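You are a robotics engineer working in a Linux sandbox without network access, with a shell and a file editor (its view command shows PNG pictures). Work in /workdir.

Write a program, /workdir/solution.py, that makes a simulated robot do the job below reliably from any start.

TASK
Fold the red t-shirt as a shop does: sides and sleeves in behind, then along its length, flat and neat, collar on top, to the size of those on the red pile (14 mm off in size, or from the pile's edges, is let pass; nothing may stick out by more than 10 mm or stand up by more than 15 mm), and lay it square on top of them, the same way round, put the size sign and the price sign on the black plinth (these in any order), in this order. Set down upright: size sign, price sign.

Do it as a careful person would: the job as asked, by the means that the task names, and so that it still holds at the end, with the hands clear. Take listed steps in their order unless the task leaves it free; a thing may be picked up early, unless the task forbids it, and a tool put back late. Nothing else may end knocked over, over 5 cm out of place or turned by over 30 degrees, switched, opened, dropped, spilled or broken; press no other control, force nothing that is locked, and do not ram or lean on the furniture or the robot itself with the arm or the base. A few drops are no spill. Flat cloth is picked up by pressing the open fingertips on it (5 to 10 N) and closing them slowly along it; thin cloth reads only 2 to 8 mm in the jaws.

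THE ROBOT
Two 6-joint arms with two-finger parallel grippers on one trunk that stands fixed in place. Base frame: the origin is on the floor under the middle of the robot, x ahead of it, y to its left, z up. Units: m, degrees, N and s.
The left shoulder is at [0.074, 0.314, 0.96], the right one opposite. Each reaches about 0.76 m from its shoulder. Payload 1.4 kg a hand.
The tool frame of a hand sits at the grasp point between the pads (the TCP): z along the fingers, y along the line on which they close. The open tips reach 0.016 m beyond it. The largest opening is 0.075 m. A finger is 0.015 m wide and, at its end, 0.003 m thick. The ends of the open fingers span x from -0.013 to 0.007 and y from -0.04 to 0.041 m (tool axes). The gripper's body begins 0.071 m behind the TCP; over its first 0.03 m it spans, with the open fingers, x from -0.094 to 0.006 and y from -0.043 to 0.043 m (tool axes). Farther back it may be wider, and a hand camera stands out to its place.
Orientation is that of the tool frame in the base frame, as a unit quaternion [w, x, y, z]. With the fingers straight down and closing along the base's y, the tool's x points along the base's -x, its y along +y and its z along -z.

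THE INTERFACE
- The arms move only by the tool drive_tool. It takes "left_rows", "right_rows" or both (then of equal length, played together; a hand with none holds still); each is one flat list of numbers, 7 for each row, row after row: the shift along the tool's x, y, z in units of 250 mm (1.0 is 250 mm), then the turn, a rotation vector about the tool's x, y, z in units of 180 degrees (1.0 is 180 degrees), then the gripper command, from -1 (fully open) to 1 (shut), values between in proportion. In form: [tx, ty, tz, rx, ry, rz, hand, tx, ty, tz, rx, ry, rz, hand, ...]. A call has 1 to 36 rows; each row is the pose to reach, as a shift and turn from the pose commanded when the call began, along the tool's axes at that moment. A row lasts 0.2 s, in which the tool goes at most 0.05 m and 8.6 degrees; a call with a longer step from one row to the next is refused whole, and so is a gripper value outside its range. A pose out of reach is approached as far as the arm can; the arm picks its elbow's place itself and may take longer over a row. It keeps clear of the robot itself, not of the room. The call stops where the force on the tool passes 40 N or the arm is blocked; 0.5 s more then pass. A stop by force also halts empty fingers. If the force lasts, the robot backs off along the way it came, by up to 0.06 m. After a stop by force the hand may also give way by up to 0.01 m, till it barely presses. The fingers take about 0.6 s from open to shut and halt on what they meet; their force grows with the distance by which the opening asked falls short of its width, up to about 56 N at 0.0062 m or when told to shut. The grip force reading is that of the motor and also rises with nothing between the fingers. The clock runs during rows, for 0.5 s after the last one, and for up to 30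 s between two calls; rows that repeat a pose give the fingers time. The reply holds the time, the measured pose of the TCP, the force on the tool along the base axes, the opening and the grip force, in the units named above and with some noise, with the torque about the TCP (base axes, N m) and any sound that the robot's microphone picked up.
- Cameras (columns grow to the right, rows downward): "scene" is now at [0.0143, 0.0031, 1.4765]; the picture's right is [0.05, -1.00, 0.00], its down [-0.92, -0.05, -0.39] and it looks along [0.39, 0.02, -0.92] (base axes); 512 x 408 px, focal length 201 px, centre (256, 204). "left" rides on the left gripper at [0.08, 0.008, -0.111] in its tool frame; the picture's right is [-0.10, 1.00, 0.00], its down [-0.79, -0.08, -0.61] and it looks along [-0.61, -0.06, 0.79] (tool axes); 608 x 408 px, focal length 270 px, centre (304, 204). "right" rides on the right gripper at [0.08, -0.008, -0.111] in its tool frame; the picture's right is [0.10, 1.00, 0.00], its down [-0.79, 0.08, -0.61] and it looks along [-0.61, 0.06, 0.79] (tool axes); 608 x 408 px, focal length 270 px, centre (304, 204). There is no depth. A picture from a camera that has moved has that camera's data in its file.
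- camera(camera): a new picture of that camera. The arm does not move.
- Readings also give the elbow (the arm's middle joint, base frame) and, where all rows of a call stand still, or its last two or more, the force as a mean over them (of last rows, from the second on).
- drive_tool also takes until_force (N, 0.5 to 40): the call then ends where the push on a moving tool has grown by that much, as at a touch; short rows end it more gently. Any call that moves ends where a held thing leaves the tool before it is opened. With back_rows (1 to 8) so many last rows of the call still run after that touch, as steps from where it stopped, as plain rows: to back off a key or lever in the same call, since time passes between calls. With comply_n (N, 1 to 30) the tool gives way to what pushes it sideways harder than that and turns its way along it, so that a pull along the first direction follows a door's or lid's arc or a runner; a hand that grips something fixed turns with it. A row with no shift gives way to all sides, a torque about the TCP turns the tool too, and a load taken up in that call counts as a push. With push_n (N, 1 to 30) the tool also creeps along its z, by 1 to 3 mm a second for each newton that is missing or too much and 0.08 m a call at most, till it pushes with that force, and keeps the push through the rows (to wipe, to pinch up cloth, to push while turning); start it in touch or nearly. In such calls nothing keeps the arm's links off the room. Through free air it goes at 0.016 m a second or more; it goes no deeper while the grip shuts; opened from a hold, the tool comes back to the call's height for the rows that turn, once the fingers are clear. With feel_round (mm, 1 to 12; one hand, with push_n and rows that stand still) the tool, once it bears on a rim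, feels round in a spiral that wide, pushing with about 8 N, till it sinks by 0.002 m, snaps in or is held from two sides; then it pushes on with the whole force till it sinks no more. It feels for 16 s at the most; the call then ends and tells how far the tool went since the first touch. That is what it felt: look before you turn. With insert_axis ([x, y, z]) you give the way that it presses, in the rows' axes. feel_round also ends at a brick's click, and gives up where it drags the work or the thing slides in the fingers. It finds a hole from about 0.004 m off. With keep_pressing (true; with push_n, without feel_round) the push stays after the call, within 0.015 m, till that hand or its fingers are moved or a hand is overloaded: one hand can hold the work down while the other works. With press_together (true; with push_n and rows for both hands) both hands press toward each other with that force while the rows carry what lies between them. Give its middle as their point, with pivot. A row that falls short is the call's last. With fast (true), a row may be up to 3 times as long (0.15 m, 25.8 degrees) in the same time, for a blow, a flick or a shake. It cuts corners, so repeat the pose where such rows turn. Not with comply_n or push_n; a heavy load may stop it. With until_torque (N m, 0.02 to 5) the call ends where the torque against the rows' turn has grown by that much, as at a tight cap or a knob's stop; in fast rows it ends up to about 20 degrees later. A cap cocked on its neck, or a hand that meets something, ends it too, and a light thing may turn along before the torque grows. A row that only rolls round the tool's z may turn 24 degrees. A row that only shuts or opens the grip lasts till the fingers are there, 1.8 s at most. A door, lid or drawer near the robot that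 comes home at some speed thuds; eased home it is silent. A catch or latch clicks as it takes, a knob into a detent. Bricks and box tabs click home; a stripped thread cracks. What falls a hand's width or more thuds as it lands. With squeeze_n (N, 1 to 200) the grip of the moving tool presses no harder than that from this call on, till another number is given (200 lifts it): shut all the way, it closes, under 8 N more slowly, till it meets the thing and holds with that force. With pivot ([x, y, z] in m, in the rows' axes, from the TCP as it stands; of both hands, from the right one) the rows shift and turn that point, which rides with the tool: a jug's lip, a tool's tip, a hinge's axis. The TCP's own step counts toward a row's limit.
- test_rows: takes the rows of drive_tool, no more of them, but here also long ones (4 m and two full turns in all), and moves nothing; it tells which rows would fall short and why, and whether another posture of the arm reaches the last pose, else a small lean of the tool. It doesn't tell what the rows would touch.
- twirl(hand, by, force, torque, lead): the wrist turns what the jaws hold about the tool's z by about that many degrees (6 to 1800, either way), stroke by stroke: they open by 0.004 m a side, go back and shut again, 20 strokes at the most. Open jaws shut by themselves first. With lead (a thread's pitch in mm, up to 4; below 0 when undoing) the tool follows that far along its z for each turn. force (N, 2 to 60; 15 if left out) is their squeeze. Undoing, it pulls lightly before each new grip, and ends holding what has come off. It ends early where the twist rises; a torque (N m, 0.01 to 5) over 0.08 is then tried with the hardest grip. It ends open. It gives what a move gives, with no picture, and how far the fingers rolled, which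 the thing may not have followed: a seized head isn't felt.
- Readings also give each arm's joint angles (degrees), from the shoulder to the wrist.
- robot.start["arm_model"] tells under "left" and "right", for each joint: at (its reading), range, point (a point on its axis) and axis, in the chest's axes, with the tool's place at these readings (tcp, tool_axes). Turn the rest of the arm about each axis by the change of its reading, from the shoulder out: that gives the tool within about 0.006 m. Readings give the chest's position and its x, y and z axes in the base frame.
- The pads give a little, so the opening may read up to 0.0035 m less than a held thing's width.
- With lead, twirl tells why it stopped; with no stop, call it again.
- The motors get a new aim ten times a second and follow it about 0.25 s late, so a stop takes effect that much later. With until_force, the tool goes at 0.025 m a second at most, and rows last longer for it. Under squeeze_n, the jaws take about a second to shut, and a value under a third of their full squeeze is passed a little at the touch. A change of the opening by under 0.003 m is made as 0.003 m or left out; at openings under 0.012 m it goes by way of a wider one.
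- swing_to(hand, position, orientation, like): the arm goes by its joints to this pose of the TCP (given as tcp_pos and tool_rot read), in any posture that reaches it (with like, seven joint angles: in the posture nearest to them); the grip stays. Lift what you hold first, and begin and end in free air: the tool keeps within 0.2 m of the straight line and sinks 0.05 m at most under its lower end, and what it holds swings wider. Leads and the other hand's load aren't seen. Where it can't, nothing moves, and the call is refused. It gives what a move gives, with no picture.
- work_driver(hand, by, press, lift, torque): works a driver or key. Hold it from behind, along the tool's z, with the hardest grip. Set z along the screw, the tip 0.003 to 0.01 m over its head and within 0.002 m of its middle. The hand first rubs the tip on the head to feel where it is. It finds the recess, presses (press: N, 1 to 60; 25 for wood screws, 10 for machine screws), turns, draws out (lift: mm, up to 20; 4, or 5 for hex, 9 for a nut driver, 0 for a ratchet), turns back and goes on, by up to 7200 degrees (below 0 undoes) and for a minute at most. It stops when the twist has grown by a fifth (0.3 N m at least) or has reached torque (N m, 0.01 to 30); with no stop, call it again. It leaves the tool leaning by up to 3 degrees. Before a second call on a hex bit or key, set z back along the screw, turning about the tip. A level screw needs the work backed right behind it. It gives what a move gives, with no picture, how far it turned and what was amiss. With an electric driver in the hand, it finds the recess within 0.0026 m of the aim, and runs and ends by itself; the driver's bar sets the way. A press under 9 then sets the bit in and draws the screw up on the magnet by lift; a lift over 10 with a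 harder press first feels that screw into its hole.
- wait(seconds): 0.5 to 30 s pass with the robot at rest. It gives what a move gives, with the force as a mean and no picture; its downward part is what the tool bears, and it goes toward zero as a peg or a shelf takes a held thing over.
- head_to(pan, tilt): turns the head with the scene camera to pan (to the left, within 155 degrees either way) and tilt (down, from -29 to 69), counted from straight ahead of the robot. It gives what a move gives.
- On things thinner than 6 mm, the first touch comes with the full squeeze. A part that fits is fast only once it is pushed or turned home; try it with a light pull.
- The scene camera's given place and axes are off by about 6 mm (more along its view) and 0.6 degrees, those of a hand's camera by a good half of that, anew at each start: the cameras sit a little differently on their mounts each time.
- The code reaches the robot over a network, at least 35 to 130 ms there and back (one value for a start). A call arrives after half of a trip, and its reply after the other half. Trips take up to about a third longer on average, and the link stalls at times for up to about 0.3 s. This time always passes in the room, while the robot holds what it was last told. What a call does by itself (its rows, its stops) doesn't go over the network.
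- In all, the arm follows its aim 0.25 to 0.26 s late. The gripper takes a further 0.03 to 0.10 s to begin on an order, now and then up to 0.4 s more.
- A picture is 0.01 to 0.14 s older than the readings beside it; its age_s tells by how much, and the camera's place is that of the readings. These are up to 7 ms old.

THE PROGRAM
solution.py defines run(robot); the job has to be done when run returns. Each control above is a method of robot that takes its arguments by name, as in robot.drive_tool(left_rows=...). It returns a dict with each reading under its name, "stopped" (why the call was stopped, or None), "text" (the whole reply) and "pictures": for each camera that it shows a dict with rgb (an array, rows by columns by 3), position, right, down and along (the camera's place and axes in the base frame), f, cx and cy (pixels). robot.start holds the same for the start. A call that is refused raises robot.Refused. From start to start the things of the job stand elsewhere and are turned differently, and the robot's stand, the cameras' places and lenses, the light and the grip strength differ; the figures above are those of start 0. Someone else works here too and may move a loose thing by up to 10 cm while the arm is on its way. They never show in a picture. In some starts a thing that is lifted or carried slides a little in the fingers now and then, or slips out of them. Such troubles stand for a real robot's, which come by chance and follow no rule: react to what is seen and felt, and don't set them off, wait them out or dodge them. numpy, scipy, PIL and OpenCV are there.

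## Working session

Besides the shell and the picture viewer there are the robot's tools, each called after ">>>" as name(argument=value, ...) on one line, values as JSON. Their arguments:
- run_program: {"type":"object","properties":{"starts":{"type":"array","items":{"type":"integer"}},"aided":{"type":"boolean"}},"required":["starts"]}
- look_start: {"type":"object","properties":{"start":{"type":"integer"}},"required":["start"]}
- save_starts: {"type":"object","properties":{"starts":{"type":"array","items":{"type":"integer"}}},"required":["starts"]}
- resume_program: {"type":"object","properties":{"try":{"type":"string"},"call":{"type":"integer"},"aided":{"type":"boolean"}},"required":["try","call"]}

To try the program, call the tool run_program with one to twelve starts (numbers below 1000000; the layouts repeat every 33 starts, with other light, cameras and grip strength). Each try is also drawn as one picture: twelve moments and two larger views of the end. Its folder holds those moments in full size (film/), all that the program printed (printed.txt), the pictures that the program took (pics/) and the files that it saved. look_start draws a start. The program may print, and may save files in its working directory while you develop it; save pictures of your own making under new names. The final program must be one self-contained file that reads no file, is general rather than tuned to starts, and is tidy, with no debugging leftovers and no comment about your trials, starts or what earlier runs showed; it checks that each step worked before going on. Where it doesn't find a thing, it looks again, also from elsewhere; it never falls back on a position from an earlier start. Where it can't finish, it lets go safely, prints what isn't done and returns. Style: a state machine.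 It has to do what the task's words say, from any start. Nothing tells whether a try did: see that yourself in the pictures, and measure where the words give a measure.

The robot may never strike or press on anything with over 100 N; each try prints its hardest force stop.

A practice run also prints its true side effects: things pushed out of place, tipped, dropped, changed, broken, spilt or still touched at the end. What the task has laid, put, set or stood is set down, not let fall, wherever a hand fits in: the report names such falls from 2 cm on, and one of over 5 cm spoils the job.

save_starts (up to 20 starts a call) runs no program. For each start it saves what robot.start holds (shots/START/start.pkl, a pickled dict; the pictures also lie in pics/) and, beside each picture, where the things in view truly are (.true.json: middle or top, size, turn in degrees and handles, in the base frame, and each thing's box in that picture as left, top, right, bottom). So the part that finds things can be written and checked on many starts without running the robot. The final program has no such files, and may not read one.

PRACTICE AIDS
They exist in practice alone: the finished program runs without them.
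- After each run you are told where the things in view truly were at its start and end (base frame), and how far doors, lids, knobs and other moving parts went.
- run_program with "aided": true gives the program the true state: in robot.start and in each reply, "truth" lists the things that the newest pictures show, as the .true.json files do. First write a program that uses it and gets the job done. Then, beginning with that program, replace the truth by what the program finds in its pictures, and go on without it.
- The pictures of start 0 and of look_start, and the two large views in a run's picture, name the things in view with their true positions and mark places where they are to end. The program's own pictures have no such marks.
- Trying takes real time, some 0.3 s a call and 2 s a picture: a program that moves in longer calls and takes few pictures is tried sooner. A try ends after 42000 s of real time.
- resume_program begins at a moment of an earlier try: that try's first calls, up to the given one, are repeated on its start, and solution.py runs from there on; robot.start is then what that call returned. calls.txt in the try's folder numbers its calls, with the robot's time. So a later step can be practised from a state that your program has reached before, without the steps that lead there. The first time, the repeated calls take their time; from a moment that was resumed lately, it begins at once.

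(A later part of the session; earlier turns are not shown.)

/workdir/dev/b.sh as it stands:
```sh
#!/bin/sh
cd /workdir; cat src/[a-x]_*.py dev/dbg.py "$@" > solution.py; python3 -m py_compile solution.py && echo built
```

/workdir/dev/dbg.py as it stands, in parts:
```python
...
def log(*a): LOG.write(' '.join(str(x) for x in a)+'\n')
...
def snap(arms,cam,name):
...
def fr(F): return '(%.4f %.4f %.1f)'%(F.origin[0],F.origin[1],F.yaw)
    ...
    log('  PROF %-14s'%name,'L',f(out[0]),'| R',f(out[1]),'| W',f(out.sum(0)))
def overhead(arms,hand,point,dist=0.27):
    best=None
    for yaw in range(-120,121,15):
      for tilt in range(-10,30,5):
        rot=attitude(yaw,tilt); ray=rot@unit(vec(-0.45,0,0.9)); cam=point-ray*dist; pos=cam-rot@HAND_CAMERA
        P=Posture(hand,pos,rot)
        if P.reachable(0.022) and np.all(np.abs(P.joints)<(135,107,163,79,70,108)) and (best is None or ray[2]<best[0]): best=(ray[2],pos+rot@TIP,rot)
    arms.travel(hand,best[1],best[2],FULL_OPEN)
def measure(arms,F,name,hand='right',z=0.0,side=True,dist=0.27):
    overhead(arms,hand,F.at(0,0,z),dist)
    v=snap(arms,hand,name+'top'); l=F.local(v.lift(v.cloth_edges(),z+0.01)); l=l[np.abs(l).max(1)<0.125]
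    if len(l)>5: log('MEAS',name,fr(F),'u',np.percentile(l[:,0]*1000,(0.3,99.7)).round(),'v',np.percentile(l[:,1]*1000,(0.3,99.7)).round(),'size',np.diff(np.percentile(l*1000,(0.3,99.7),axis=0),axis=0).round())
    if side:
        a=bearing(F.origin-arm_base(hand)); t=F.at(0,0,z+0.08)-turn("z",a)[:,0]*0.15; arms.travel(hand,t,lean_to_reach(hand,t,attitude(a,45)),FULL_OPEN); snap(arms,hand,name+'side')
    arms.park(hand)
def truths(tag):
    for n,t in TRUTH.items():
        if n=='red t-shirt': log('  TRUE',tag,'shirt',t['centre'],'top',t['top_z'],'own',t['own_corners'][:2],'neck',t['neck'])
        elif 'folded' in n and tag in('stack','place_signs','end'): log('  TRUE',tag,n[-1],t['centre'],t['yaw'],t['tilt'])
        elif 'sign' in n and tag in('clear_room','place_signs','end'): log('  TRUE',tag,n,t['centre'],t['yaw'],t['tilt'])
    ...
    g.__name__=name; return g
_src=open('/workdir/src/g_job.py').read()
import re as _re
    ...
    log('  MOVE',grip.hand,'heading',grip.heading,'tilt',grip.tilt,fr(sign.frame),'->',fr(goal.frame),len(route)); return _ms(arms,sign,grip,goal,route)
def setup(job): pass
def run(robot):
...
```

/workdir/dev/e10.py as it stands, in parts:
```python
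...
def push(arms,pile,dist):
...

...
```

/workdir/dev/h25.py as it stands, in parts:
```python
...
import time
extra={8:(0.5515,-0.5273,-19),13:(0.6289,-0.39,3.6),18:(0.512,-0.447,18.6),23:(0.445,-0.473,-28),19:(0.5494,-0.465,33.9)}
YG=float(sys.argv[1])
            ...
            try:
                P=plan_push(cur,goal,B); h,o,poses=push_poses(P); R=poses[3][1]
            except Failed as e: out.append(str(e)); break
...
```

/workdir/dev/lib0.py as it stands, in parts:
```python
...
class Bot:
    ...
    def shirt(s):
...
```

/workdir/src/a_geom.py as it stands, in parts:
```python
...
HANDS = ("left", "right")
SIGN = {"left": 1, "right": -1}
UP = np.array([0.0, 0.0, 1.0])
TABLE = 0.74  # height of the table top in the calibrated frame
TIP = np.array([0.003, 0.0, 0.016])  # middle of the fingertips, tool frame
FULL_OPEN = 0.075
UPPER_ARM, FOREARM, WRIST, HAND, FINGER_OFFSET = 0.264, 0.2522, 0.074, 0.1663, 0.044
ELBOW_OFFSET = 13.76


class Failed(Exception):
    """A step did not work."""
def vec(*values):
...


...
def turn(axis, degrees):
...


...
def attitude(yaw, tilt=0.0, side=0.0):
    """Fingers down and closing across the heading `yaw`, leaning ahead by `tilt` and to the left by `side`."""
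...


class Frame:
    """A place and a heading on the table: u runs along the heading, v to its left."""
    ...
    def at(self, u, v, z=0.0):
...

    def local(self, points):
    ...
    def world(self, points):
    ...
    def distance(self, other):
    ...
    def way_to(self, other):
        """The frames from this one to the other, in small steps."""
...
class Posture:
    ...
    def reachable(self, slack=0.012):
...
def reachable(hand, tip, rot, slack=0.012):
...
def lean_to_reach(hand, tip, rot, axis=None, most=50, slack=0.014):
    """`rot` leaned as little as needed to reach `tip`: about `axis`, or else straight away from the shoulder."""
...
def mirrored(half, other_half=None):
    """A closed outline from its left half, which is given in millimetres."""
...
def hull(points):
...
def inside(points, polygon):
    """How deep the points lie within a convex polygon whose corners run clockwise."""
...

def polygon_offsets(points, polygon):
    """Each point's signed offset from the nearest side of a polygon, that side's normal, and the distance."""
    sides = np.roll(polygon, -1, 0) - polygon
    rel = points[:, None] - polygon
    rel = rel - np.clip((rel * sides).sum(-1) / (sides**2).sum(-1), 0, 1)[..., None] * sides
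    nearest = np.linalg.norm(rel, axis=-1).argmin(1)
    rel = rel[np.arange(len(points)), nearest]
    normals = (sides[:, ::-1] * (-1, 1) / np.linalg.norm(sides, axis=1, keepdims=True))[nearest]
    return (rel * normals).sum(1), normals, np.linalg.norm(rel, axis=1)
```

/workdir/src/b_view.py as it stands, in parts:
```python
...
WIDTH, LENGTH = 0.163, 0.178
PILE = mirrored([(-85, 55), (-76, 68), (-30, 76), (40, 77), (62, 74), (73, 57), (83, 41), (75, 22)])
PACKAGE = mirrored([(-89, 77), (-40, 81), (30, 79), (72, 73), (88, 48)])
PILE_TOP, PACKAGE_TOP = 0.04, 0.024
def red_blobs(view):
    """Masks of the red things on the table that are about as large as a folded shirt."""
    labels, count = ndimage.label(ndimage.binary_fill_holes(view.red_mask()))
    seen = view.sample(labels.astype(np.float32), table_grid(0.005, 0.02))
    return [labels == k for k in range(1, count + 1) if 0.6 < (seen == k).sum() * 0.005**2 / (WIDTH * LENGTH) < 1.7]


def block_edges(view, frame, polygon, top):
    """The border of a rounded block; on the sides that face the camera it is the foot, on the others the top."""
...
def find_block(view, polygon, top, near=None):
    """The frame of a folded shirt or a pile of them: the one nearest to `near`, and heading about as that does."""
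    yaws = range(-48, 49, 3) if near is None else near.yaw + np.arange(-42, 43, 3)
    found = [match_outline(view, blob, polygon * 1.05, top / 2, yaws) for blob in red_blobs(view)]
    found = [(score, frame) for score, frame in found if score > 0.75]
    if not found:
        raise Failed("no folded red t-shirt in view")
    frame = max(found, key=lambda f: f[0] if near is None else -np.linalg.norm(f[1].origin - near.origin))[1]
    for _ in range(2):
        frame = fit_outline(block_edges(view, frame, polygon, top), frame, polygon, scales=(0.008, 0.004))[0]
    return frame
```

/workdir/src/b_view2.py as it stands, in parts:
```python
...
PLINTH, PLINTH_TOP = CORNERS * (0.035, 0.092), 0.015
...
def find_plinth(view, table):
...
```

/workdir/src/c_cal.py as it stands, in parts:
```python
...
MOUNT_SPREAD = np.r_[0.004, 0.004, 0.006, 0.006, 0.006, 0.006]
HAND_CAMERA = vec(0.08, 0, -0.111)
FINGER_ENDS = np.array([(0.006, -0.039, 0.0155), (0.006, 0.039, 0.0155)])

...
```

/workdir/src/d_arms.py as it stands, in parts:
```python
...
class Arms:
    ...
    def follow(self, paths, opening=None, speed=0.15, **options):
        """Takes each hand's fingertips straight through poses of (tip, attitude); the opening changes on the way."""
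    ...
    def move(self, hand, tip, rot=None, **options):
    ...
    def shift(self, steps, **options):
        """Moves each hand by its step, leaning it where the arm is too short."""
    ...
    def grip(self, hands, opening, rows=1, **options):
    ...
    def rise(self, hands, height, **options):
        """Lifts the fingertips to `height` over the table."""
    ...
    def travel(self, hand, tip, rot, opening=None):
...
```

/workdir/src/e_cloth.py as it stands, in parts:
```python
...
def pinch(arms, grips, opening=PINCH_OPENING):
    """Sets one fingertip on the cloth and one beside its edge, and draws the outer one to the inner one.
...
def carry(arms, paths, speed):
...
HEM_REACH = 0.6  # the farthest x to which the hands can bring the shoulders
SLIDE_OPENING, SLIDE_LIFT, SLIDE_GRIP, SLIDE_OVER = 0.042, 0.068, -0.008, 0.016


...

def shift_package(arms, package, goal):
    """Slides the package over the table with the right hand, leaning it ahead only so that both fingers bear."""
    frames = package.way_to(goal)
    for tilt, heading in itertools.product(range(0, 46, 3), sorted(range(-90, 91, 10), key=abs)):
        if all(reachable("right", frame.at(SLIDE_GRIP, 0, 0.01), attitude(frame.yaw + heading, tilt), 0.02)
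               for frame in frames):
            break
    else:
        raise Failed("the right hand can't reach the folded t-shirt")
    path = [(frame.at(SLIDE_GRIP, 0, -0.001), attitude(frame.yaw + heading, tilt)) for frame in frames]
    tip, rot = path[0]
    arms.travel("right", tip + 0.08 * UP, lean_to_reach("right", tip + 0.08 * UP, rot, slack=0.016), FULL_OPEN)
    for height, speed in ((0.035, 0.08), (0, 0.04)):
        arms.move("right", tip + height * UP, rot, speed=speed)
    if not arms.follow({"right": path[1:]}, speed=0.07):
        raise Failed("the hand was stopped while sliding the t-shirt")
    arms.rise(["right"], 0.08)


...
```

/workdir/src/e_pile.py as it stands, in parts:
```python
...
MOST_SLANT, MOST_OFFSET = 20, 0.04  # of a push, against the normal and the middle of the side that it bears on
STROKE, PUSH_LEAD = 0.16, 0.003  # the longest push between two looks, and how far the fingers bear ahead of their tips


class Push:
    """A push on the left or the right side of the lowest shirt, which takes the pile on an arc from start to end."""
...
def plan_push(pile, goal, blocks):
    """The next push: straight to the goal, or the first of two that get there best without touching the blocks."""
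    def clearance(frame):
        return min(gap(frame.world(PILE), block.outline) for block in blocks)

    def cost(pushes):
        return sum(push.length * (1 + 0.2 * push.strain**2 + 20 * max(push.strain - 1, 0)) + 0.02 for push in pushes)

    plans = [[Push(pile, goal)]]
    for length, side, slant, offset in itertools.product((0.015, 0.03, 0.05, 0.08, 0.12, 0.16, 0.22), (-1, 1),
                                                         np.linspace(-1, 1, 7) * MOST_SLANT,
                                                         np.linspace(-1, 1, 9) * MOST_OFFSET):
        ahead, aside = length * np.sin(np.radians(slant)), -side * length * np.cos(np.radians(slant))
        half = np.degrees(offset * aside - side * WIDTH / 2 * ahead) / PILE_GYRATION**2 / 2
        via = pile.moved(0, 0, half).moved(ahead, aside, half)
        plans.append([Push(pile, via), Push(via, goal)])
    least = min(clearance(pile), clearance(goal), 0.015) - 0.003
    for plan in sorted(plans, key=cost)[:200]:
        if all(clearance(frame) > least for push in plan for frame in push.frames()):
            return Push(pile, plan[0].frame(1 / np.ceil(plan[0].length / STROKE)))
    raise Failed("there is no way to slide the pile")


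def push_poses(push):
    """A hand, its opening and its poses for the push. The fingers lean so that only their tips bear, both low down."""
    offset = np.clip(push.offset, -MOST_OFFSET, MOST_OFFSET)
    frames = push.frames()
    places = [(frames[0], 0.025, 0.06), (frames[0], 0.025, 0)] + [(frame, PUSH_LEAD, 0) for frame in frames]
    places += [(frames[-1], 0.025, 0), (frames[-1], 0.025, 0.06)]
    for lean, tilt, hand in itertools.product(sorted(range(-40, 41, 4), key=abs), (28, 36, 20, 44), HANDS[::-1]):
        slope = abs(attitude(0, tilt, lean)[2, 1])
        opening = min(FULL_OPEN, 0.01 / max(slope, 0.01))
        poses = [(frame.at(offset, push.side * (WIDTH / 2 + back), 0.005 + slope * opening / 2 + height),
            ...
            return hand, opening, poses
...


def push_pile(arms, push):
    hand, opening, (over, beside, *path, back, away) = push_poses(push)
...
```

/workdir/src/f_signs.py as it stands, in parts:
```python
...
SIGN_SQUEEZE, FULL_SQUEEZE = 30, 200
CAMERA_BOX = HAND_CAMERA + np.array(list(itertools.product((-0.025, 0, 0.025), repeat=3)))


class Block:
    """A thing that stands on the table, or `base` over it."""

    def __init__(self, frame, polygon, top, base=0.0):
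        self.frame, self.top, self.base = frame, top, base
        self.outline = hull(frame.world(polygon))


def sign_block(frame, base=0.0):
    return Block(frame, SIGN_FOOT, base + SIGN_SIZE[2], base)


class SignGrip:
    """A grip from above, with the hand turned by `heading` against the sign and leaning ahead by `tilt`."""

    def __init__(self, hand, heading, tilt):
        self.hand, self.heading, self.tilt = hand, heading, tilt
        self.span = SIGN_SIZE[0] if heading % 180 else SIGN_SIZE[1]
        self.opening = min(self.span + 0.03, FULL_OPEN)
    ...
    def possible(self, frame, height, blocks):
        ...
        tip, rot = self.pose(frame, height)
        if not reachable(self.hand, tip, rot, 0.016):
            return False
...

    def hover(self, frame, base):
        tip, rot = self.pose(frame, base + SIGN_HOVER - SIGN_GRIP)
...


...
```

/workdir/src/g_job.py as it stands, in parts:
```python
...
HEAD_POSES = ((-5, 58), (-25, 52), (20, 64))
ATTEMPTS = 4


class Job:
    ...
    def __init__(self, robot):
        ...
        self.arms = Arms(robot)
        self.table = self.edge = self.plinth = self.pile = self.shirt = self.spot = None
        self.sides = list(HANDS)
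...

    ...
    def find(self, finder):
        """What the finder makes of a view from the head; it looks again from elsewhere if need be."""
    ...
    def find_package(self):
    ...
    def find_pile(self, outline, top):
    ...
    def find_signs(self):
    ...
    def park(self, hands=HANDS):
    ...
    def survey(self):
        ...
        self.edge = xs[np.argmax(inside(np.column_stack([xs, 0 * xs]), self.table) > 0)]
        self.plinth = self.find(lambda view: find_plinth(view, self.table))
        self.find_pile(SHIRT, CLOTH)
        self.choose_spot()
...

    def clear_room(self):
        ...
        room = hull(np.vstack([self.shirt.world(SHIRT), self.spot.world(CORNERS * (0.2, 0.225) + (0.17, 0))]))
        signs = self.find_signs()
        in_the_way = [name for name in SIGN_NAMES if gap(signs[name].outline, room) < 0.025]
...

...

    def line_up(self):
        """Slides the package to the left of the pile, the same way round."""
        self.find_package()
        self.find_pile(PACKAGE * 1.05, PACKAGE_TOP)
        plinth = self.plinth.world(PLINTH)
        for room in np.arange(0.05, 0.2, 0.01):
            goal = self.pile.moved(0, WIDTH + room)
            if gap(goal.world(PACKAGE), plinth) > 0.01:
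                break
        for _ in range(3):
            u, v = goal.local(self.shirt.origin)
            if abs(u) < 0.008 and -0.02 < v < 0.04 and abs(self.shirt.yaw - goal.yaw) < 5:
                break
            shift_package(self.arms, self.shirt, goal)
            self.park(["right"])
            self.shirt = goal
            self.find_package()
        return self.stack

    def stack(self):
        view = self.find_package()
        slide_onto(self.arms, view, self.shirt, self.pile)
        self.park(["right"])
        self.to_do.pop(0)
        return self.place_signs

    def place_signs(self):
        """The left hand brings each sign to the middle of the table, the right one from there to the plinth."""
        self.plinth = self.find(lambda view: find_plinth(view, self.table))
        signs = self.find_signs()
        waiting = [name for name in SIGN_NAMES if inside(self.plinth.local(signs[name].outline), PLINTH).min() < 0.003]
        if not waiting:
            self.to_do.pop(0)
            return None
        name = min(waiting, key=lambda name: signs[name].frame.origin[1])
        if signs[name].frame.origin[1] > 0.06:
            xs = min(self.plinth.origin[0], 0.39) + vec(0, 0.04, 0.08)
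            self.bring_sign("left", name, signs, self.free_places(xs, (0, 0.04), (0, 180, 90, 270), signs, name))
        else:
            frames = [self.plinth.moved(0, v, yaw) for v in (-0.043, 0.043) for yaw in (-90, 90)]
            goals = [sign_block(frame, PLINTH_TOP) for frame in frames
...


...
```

View /workdir/dev/m.png

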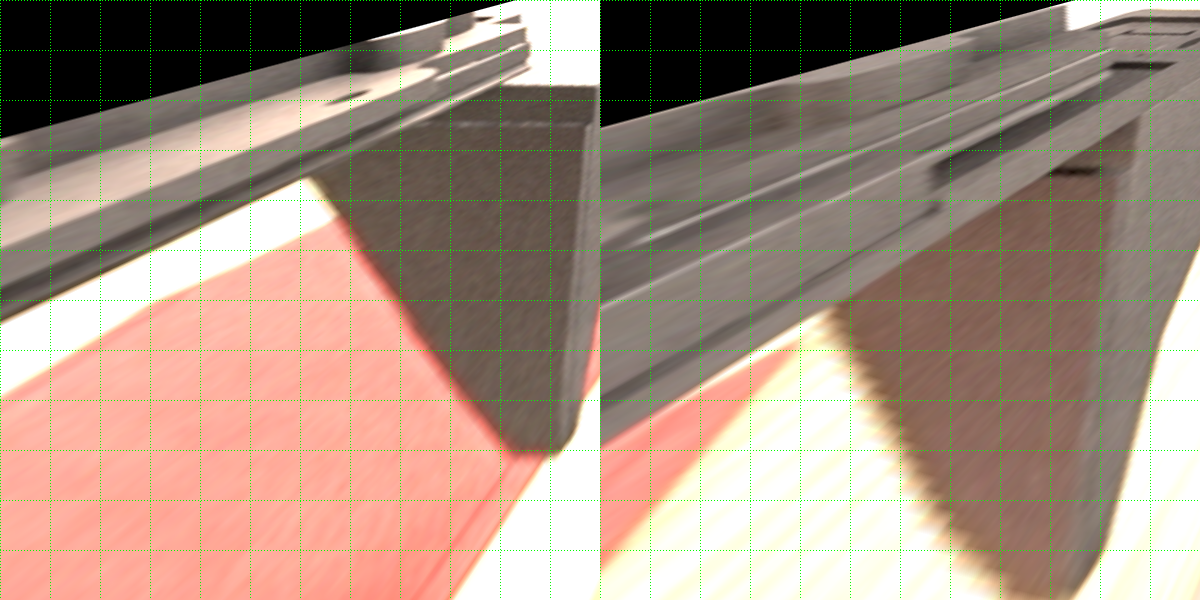

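```bash
cd /workdir; python3 - <<'E'
import re
p='src/e_pile.py'; s=open(p).read()
a=s.index('def push_poses'); b=s.index('def push_pile')
s=s[:a]+'''def push_poses(push, blocks):
    """A hand, its opening and its poses for the push. The fingers lean so that only their tips bear, both low down."""
    offset = np.clip(push.offset, -MOST_OFFSET, MOST_OFFSET)
    frames = push.frames()
    places = [(frames[0], 0.025, 0.06), (frames[0], 0.025, 0)] + [(frame, PUSH_LEAD, 0) for frame in frames]
    places += [(frames[-1], 0.025, 0), (frames[-1], 0.025, 0.06)]
    for lean, stance, hand in itertools.product(sorted(range(-48, 49, 4), key=abs), PUSH_STANCES, HANDS[::-1]):
        slope = np.sin(np.radians(abs(lean)))
        opening = min(FULL_OPEN, 0.01 / max(slope, 0.01))
        poses = [(frame.at(offset, push.side * (WIDTH / 2 + back), 0.005 + slope * opening / 2 + height),
                  turn("z", frame.yaw - push.side * 90) @ turn("x", lean) @ attitude(*stance))
                 for frame, back, height in places]
        if all(reachable(hand, *pose, 0.016) and keeps_clear(*pose, opening, blocks) for pose in poses):
            return hand, opening, poses
    raise Failed("no hand can reach the side of the pile")


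'''+s[b:]
s=s.replace('def push_pile(arms, push):','def push_pile(arms, push, blocks):').replace('push_poses(push)\n','push_poses(push, blocks)\n')
s=s.replace('''bear ahead of their tips
''','''bear ahead of their tips
PUSH_STANCES = ((180, -16), (0, 44), (180, -8), (0, 38), (180, -24))  # heading against the push, and tilt
''')
open(p,'w').write(s)
p='src/f_signs.py'; s=open(p).read()
a=s.index('CAMERA_BOX ='); b=s.index('def sign_block')
s=s[:a]+'\n\n'+s[b:]
a=s.index('        if not reachable(self.hand, tip, rot, 0.016):'); b=s.index('    def hover')
s=s[:a]+'        return reachable(self.hand, tip, rot, 0.016) and keeps_clear(tip, rot, self.opening, blocks)\n\n'+s[b:]
open(p,'w').write(s)
p='src/a_geom.py'; s=open(p).read()
s=s.replace('''FULL_OPEN = 0.075
''','''FULL_OPEN = 0.075
HAND_CAMERA = np.array([0.08, 0.0, -0.111])
HAND_BULK = np.array([*itertools.product((-0.094, -0.044, 0.006), (-0.055, 0, 0.055), (-0.071, -0.1)),
                      *itertools.product((0.055, 0.08, 0.105), (-0.025, 0, 0.025), (-0.086, -0.111, -0.136))])
''')
s=s.replace('''def polygon_offsets''','''class Block:
    """A thing that stands on the table, or `base` over it."""

    def __init__(self, frame, polygon, top, base=0.0):
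        self.frame, self.top, self.base = frame, top, base
        self.outline = hull(frame.world(polygon))


def keeps_clear(tip, rot, opening, blocks):
    """Whether the hand's body and camera are clear of the table, and they and the fingers clear of the blocks."""
    fingers = [(x, y * (opening / 2 + thickness), z) for z, back, thickness in ((0.016, 0, 0.006), (-0.01, -0.02, 0.012),
               (-0.04, -0.042, 0.022)) for x in (back, 0.008) for y in (-1, 1)]
    points = tip + (np.vstack([HAND_BULK, fingers]) - TIP) @ rot.T
    return points[:len(HAND_BULK), 2].min() > TABLE + 0.008 and not any(
        ((inside(points, block.outline) > -0.006) & (points[:, 2] < TABLE + block.top + 0.006)).any() for block in blocks)


def polygon_offsets''')
open(p,'w').write(s)
p='src/c_cal.py'; s=open(p).read()
s=s.replace('HAND_CAMERA = vec(0.08, 0, -0.111)\n','')
open(p,'w').write(s)
E
sed -i 's/push_poses(P)/push_poses(P,B)/; s/19:(0.5494,-0.465,33.9)/19:(0.57,-0.46,31)/; s/8:(0.5515,-0.5273,-19)/8:(0.58,-0.53,-20)/; s/13:(0.6289,-0.39,3.6)/13:(0.645,-0.39,3.6)/;s/18:(0.512,-0.447,18.6)/18:(0.53,-0.447,18.6)/' dev/h25.py; python3 dev/h25.py -0.07
```

```text
0 (0.5800 -0.2820 -18.0) gap 22 0.54 r+3/1.0/o36 r+10/0.9/o48 r+10/0.9/o72 | l-16/0.3/o29 r-6/1.0/o16 | 0.6
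1 (0.4940 -0.4260 -7.0) gap 43 0.47 r+12/0.3/o72 r+12/0.3/o75 r+12/0.3/o75 | l-12/0.3/o75 r-12/0.3/o75 r-12/0.3/o75 | 0.4
2 (0.5250 -0.3370 -9.0) gap 122 0.47 r+14/0.7/o75 r+14/0.7/o75 | l-14/0.7/o75 r-14/0.7/o72 | 0.3
3 (0.5760 -0.3470 2.0) gap 129 0.52 r+14/0.4/o29 r+14/0.4/o75 | l-14/0.4/o72 r-14/0.4/o48 | 0.4
4 (0.5880 -0.2750 7.0) gap 88 0.55 r+10/0.3/o29 r+10/0.3/o72 | l-10/0.3/o75 r-10/0.3/o36 | 0.4
5 (0.5860 -0.3020 -3.0) gap 88 0.54 r+12/0.5/o36 r+12/0.5/o72 | l-12/0.5/o36 r-12/0.5/o29 | 0.4
6 (0.5870 -0.3960 6.0) gap 137 0.52 r+11/0.3/o19 r+11/0.3/o48 r+11/0.3/o75 | l-11/0.3/o75 r-11/0.3/o48 r-11/0.3/o75 | 0.6
8 (0.5800 -0.5300 -20.0) gap 27 0.49 r+8/0.7/o13 r+8/0.5/o13 r+16/0.5/o16 r+16/0.5/o75 | l-16/0.5/o75 r-16/0.3/o72 r-16/0.3/o25 | 0.9
9 (0.5670 -0.3830 14.0) gap 61 0.50 r+16/0.1/o19 r+16/0.1/o75 | l-16/0.2/o75 r-16/0.2/o75 | 0.3
10 (0.5710 -0.4000 -24.0) gap 111 0.51 r+11/0.7/o21 r+12/0.7/o17 r+12/0.5/o25 | l-12/0.5/o75 r-11/0.5/o36 r-11/0.5/o21 | 0.8
11 (0.5790 -0.2720 1.0) gap 83 0.54 r+10/0.4/o48 r+10/0.4/o75 | l-10/0.4/o75 r-10/0.4/o29 | 0.3
12 (0.4740 -0.3120 5.0) gap 25 0.47 r+12/0.2/o75 r+12/0.2/o75 | l-12/0.2/o75 r-12/0.2/o75 | 0.2
13 (0.6450 -0.3900 3.6) gap 97 0.58 r+11/0.4/o14 r+11/0.4/o21 r+11/0.4/o36 | l-11/0.4/o29 r-11/0.4/o21 r-11/0.4/o29 | 0.8
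15 (0.4650 -0.4130 -8.0) gap 16 0.47 r+11/0.2/o75 r+11/0.2/o75 r+11/0.2/o75 | l-11/0.1/o75 r-11/0.1/o75 r-11/0.1/o75 | 0.4
17 (0.5960 -0.3430 -5.0) gap 147 0.54 r+14/0.6/o29 r+14/0.6/o72 | l-14/0.6/o29 r-14/0.6/o29 | 0.4
18 (0.5300 -0.4470 18.6) gap 22 0.47 r+8/0.5/o14 r+15/0.1/o36 r+15/0.1/o75 | l-11/0.3/o75 r-12/0.3/o75 r-15/0.3/o75 | 0.8
19 (0.5700 -0.4600 31.0) gap 9 0.49 there is no way to slide the pile | | 0.1
22 (0.4130 -0.4800 -5.0) gap 17 0.41 r+14/0.1/o75 r+14/0.1/o75 r+14/0.1/o75 | l-14/0.1/o75 r-14/0.1/o75 r-14/0.1/o75 | 0.4
23 (0.4450 -0.4730 -28.0) gap 34 0.45 r+14/0.7/o75 r+14/0.7/o75 r+14/0.7/o75 | l-11/0.0/o75 r-15/0.5/o75 r-15/0.5/o75 | 0.4
25 (0.5020 -0.3930 27.0) gap 41 0.47 r+11/0.6/o19 r+11/0.6/o75 r+11/0.6/o75 | l-11/0.5/o75 r-11/0.5/o75 r-11/0.5/o75 | 0.4
26 (0.4500 -0.4650 -36.0) gap 39 0.45 r+8/0.7/o75 r+11/0.5/o75 r+11/0.5/o75 r+11/0.5/o75 | l-11/0.0/o75 r-14/0.7/o75 r-14/0.7/o75 | 0.4
27 (0.5300 -0.2820 -19.0) gap 72 0.49 r+3/1.0/o75 r+10/0.9/o75 r+10/0.9/o75 | l-16/0.3/o75 r-6/1.0/o21 | 0.4
28 (0.6010 -0.4470 -5.0) gap 102 0.53 r+13/0.6/o17 r+13/0.6/o36 r+13/0.6/o75 | l-13/0.6/o72 r-13/0.6/o36 r-13/0.6/o48 | 0.6
29 (0.4670 -0.4400 -24.0) gap 57 0.47 r+12/0.6/o75 r+12/0.6/o75 r+12/0.6/o75 | l-12/0.5/o75 r-12/0.5/o72 r-12/0.5/o75 | 0.4
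31 (0.5280 -0.3060 -9.0) gap 25 0.48 r+12/0.7/o75 r+12/0.7/o75 | l-12/0.7/o75 r-12/0.7/o48 | 0.3
32 (0.5080 -0.2220 10.0) gap 57 0.48 r+16/0.2/o75 | l-16/0.3/o75 | 0.1
```

```bash
cd /workdir; python3 - <<'E'
p='src/e_pile.py'; s=open(p).read()
a=s.index('    least = min(clearance(pile)'); b=s.index('def push_poses')
s=s[:a]+'''    least, best = min(clearance(pile), clearance(goal), 0.015), (np.inf, None)
    for plan in sorted(plans, key=cost):
        if cost(plan) > best[0]:
            break
        tightest = min(clearance(frame) for push in plan for frame in push.frames())
        best = min(best, (cost(plan) + 20 * max(least - tightest, 0), plan[0]), key=lambda option: option[0])
    return Push(pile, best[1].frame(1 / np.ceil(best[1].length / STROKE)))


'''+s[b:]
open(p,'w').write(s)

p='src/b_view.py'; s=open(p).read()
s=s.replace('PACKAGE = mirrored([(-89, 77), (-40, 81), (30, 79), (72, 73), (88, 48)])','PACKAGE = mirrored([(-89, 75), (-40, 80), (20, 78), (70, 70), (78, 44)])')
s=s.replace('if 0.6 < (seen == k)','if 0.5 < (seen == k)').replace('if score > 0.75]','if score > 0.6]')
open(p,'w').write(s)

p='src/e_cloth.py'; s=open(p).read()
s=s.replace('SLIDE_OPENING, SLIDE_LIFT, SLIDE_GRIP, SLIDE_OVER = 0.042, 0.068, -0.008, 0.016\n','''FOLD_GRIP, FOLD_OPENING, HANG = 0.058, 0.03, 0.19
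LAY_PATH = ((0.11, 0.19), (0.09, 0.15), (0.03, 0.115), (-0.02, 0.07), (-0.052, 0.035), (-0.072, 0.018))
''')
s=s[:s.index('def shift_package')]+'''def shift_package(arms, hand, package, goal):
    """Slides the package over the table, with the hand leaning ahead only, so that both fingers bear."""
    frames = package.way_to(goal)
    for tilt, heading in itertools.product(range(0, 46, 3), sorted(range(-90, 91, 10), key=abs)):
        if all(reachable(hand, frame.at(-0.008, 0, 0.01), attitude(frame.yaw + heading, tilt), 0.02) for frame in frames):
            break
    else:
        raise Failed(f"the {hand} hand can't reach the folded t-shirt")
    path = [(frame.at(-0.008, 0, -0.001), attitude(frame.yaw + heading, tilt)) for frame in frames]
    tip, rot = path[0]
    arms.travel(hand, tip + 0.08 * UP, lean_to_reach(hand, tip + 0.08 * UP, rot, slack=0.016), FULL_OPEN)
    for height, speed in ((0.035, 0.08), (0, 0.04)):
        arms.move(hand, tip + height * UP, rot, speed=speed)
    if not arms.follow({hand: path[1:]}, speed=0.07):
        raise Failed("the hand was stopped while sliding the t-shirt")
    arms.rise([hand], 0.08)


def lay_on_pile(arms, view, package, pile):
    """Lifts the package by its cross fold, hangs it over the pile's far edge and lays it down towards the robot."""
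    def pose(hand, frame, u, v, z):
        tip = frame.at(u, v, z)
        return tip, lean_to_reach(hand, tip, attitude(frame.yaw - 90 * SIGN[hand], 33), most=65, slack=0.016)

    u, v = package.local(block_edges(view, package, PACKAGE, PACKAGE_TOP)).T
    grips = {}
    for hand in HANDS:
        fold = u[(u < -0.05) & (np.abs(SIGN[hand] * v - 0.045) < 0.02)]
        if len(fold) < 3:
            raise Failed("the fold of the t-shirt is hidden")
        place = np.median(fold), SIGN[hand] * FOLD_GRIP
        grips[hand] = (package.at(*place), package.axes[:, 0], pose(hand, package, *place, 0.05)[1])
    pinch(arms, grips, FOLD_OPENING)
    paths = {}
    for hand in HANDS:
        u, v = package.local(arms.tip(hand)[0])
        v += SIGN[hand] * 0.004
        paths[hand] = [pose(hand, package, u + 0.08 * (1 - np.cos(angle)), v, HANG * np.sin(angle))
                       for angle in np.linspace(0, np.pi / 2, 7)[1:]]
        paths[hand] += [pose(hand, pile, u, v, PILE_TOP + z) for u, z in LAY_PATH]
    carry(arms, {hand: path[:7] for hand, path in paths.items()}, 0.1)
    carry(arms, {hand: path[7:] for hand, path in paths.items()}, 0.08)
    arms.grip(HANDS, FOLD_OPENING, 2)
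    arms.shift({hand: -0.03 * pile.axes[:, 0] + 0.01 * UP for hand in HANDS}, speed=0.05)
    arms.rise(HANDS, PILE_TOP + 0.1)
'''
open(p,'w').write(s)

p='src/g_job.py'; s=open(p).read()
a=s.index('    def line_up(self):'); b=s.index('    def place_signs(self):')
s=s[:a]+'''    def line_up(self):
        """Slides the package to the left, which makes room for the pile between the arms."""
        self.find_package()
        goal = Frame((max(self.edge + 0.12, 0.45), MEETING + 0.21), 0)
        if self.shirt.origin[1] > goal.origin[1] - 0.02:
            self.find_pile(PACKAGE * 1.05, PACKAGE_TOP)
            self.home = self.pile
            return self.fetch_pile
        shift_package(self.arms, "left", self.shirt, goal)
        self.park(["left"])
        self.shirt = goal
        return self.line_up

    def slide_pile(self, goal):
        blocks = [Block(self.plinth, PLINTH, PLINTH_TOP)]
        push = plan_push(self.pile, goal, blocks)
        push_pile(self.arms, push, blocks)
        self.pile = push.end

    def fetch_pile(self):
        """Slides the pile, a push at a time, to where both hands reach it."""
        x, y, _ = self.home.origin
        goal = Frame((max(x - 0.2 * (MEETING - y), min(x, 0.47)), MEETING), 4)
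        self.find_pile(PACKAGE * 1.05, PACKAGE_TOP)
        if self.pile.origin[1] > MEETING - 0.025 and abs(self.pile.yaw - goal.yaw) < 10:
            return self.stack
        self.slide_pile(goal)
        return self.fetch_pile

    def stack(self):
        view = self.find_package()
        lay_on_pile(self.arms, view, self.shirt, self.pile)
        self.park()
        return self.return_pile

    def return_pile(self):
        """Slides the pile, a push at a time, back to where it stood."""
        self.pile = self.find(lambda view: find_block(view, PILE, PILE_TOP + 0.02, self.pile))
        if self.pile.distance(self.home) < 0.01 and abs(self.pile.yaw - self.home.yaw) < 5:
            self.to_do.pop(0)
            return self.place_signs
        self.slide_pile(self.home)
        return self.return_pile

'''+s[b:]
s=s.replace('ATTEMPTS = 4\n','ATTEMPTS = 4\nMEETING = -0.07  # the y to which the pile is brought\n')
s=s.replace('self.pile = self.shirt = self.spot = None','self.pile = self.home = self.shirt = self.spot = None')
s=s.replace('        self.plinth = self.find(lambda view: find_plinth(view, self.table))\n        signs = self.find_signs()','        signs = self.find_signs()')
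open(p,'w').write(s)

p='dev/dbg.py'; s=open(p).read()
s=s.replace("tag in('stack','place_signs','end')","tag in('line_up','fetch_pile','stack','return_pile','place_signs','end')")
s=s.replace("def setup(job): pass","""_pp=push_pile
def push_pile(arms,push,blocks):
    h,o,p=push_poses(push,blocks); truths('fetch_pile'); log('  PUSH',h,'open %.0f'%(o*1000),'z',p[2][1][:,2].round(2),fr(push.start),'->',fr(push.end),'offset %.0f strain %.1f'%(push.offset*1000,push.strain)); return _pp(arms,push,blocks)
def setup(job): pass""")
s=s.replace("def overhead(arms,hand,point,dist=0.27):","def overhead(arms,hand,point,dist=0.3):").replace("vec(-0.45,0,0.9)","vec(-0.27,0,0.96)").replace("side=True,dist=0.27","side=True,dist=0.3").replace("for tilt in range(-10,30,5):","for tilt in range(-10,46,5):")
open(p,'w').write(s)
E
cat > dev/e24.py <<'E'
def setup(job):
    def fin(j):
        if not getattr(j,'judged',0): j.judged=1; measure(j.arms,j.pile,'final',z=0.045)
    BEFORE['return_pile']=fin
    BEFORE['stack']=lambda j: measure(j.arms,j.shirt,'pk',hand='left')
    STOP[0]='place_signs'
    c=carry
    def carry2(arms,paths,speed):
        c(arms,paths,speed); snap(arms,'right','carry')
    globals()['carry']=carry2
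E
python3 dev/h25.py -0.07 | grep -E '^(19|8|0) '; dev/b.sh dev/e24.py; grep -E '^ *16[0-4]\b' runs/046_start2021/calls.txt | cut -c1-150; head -3 runs/046_start2021/calls.txt | cut -c1-200; grep STATE runs/046_start2021/log.txt | cut -c1-80
```

```text
0 (0.5800 -0.2820 -18.0) gap 22 0.54 r+3/1.0/o36 r+10/0.9/o48 r+10/0.9/o72 | l-16/0.3/o29 r-6/1.0/o16 | 0.5
8 (0.5800 -0.5300 -20.0) gap 27 0.49 r+8/0.7/o13 r+8/0.5/o13 r+16/0.5/o16 r+16/0.5/o75 | l-16/0.5/o75 r-16/0.3/o72 r-16/0.3/o25 | 0.8
19 (0.5700 -0.4600 31.0) gap 9 0.49 r-5/1.0/o72 no hand can reach the side of the pile | r-3/1.0/o75 no hand can reach the side of the pile | 1.6
built
160 300.6 s drive_tool
161 306.1 s drive_tool
162 311.4 s drive_tool
163 316.6 s drive_tool
164 316.9 s camera
1 1.1 s wait
2 4.1 s drive_tool
3 7.7 s drive_tool
STATE survey call 1 t 1.1 shirt None pile None
STATE clear_room call 44 t 64.4 shirt (0.3501 -0.0590 -3.9) pile (0.5515 -0.5273
STATE clear_room call 57 t 85.3 shirt (0.3501 -0.0590 -3.9) pile (0.5515 -0.5273
STATE clear_room call 70 t 108.5 shirt (0.3501 -0.0590 -3.9) pile (0.5515 -0.527
STATE centre_shirt call 72 t 108.5 shirt (0.3501 -0.0590 -3.9) pile (0.5515 -0.5
STATE fold_hem_corner call 83 t 134.0 shirt (0.3191 -0.0055 -3.4) pile (0.5515 -
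STATE fold_side call 95 t 154.4 shirt (0.3192 -0.0055 -3.4) pile (0.5515 -0.5273
STATE fold_hem_corner call 108 t 180.2 shirt (0.3164 0.0012 -4.4) pile (0.5515 -
STATE fold_side call 120 t 201.4 shirt (0.3154 -0.0001 -4.1) pile (0.5515 -0.527
STATE turn_round call 133 t 227.2 shirt (0.3117 -0.0070 -2.9) pile (0.5515 -0.52
STATE fold_length call 148 t 269.5 shirt (0.6765 0.0000 180.0) pile (0.5515 -0.5
STATE line_up call 162 t 311.4 shirt (0.5123 -0.0090 -7.0) pile (0.5515 -0.5273 
STATE stack call 176 t 346.4 shirt (0.6235 -0.3152 -19.1) pile (0.5517 -0.5273 -
STATE place_signs call 191 t 372.0 shirt (0.6234 -0.3152 -19.2) pile (0.5517 -0.
STATE place_signs call 212 t 407.2 shirt (0.6234 -0.3152 -19.2) pile (0.5517 -0.
STATE place_signs call 226 t 433.6 shirt (0.6234 -0.3152 -19.2) pile (0.5517 -0.
STATE place_signs call 241 t 459.4 shirt (0.6234 -0.3152 -19.2) pile (0.5517 -0.
STATE place_signs call 255 t 485.9 shirt (0.6234 -0.3152 -19.2) pile (0.5517 -0.
STATE place_signs call 268 t 498.1 shirt (0.6234 -0.3152 -19.2) pile (0.5517 -0.
STATE place_signs call 285 t 513.2 shirt (0.6234 -0.3152 -19.2) pile (0.5517 -0.
STATE place_signs call 302 t 528.3 shirt (0.6234 -0.3152 -19.2) pile (0.5517 -0.
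```

>>> resume_program(try="046_start2021", call=162, aided=true)

```text
start 2021: the program ran to its end; ended at 758 s after 216 calls; force stops 0; side effects: none; picture: runs/047_start2021/film.png
truly, at the start (base frame, m): red t-shirt middle [0.545, -0.064, 0.742], its own corners (two of the hem, then the upper outer ends) [[0.355, -0.188, 0.742], [0.371, 0.08, 0.745], [0.644, 0.139, 0.743], [0.62, -0.278, 0.743]], the middle of its top edge [0.705, -0.074, 0.742], 100% lying open; size sign middle [0.438, 0.274, 0.761], turned -99.0 degrees; black plinth top [0.415, -0.44, 0.755], turned -90.0 degrees; price sign middle [0.478, 0.122, 0.761], turned 170.0 degrees
truly, at the end (base frame, m): red t-shirt middle [0.562, -0.51, 0.791], its own corners (two of the hem, then the upper outer ends) [[0.643, -0.524, 0.794], [0.636, -0.583, 0.789], [0.615, -0.522, 0.793], [0.585, -0.517, 0.793]], the middle of its top edge [0.637, -0.535, 0.796], 30% lying open; size sign middle [0.393, 0.319, 0.761], turned -94.0 degrees; black plinth top [0.415, -0.44, 0.755], turned -90.0 degrees; price sign middle [0.519, 0.306, 0.761], turned -179.0 degrees; folded red t-shirt middle [0.571, -0.51, 0.77], turned -107.0 degrees; folded red t-shirt middle [0.573, -0.522, 0.75], turned -106.0 degrees
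```

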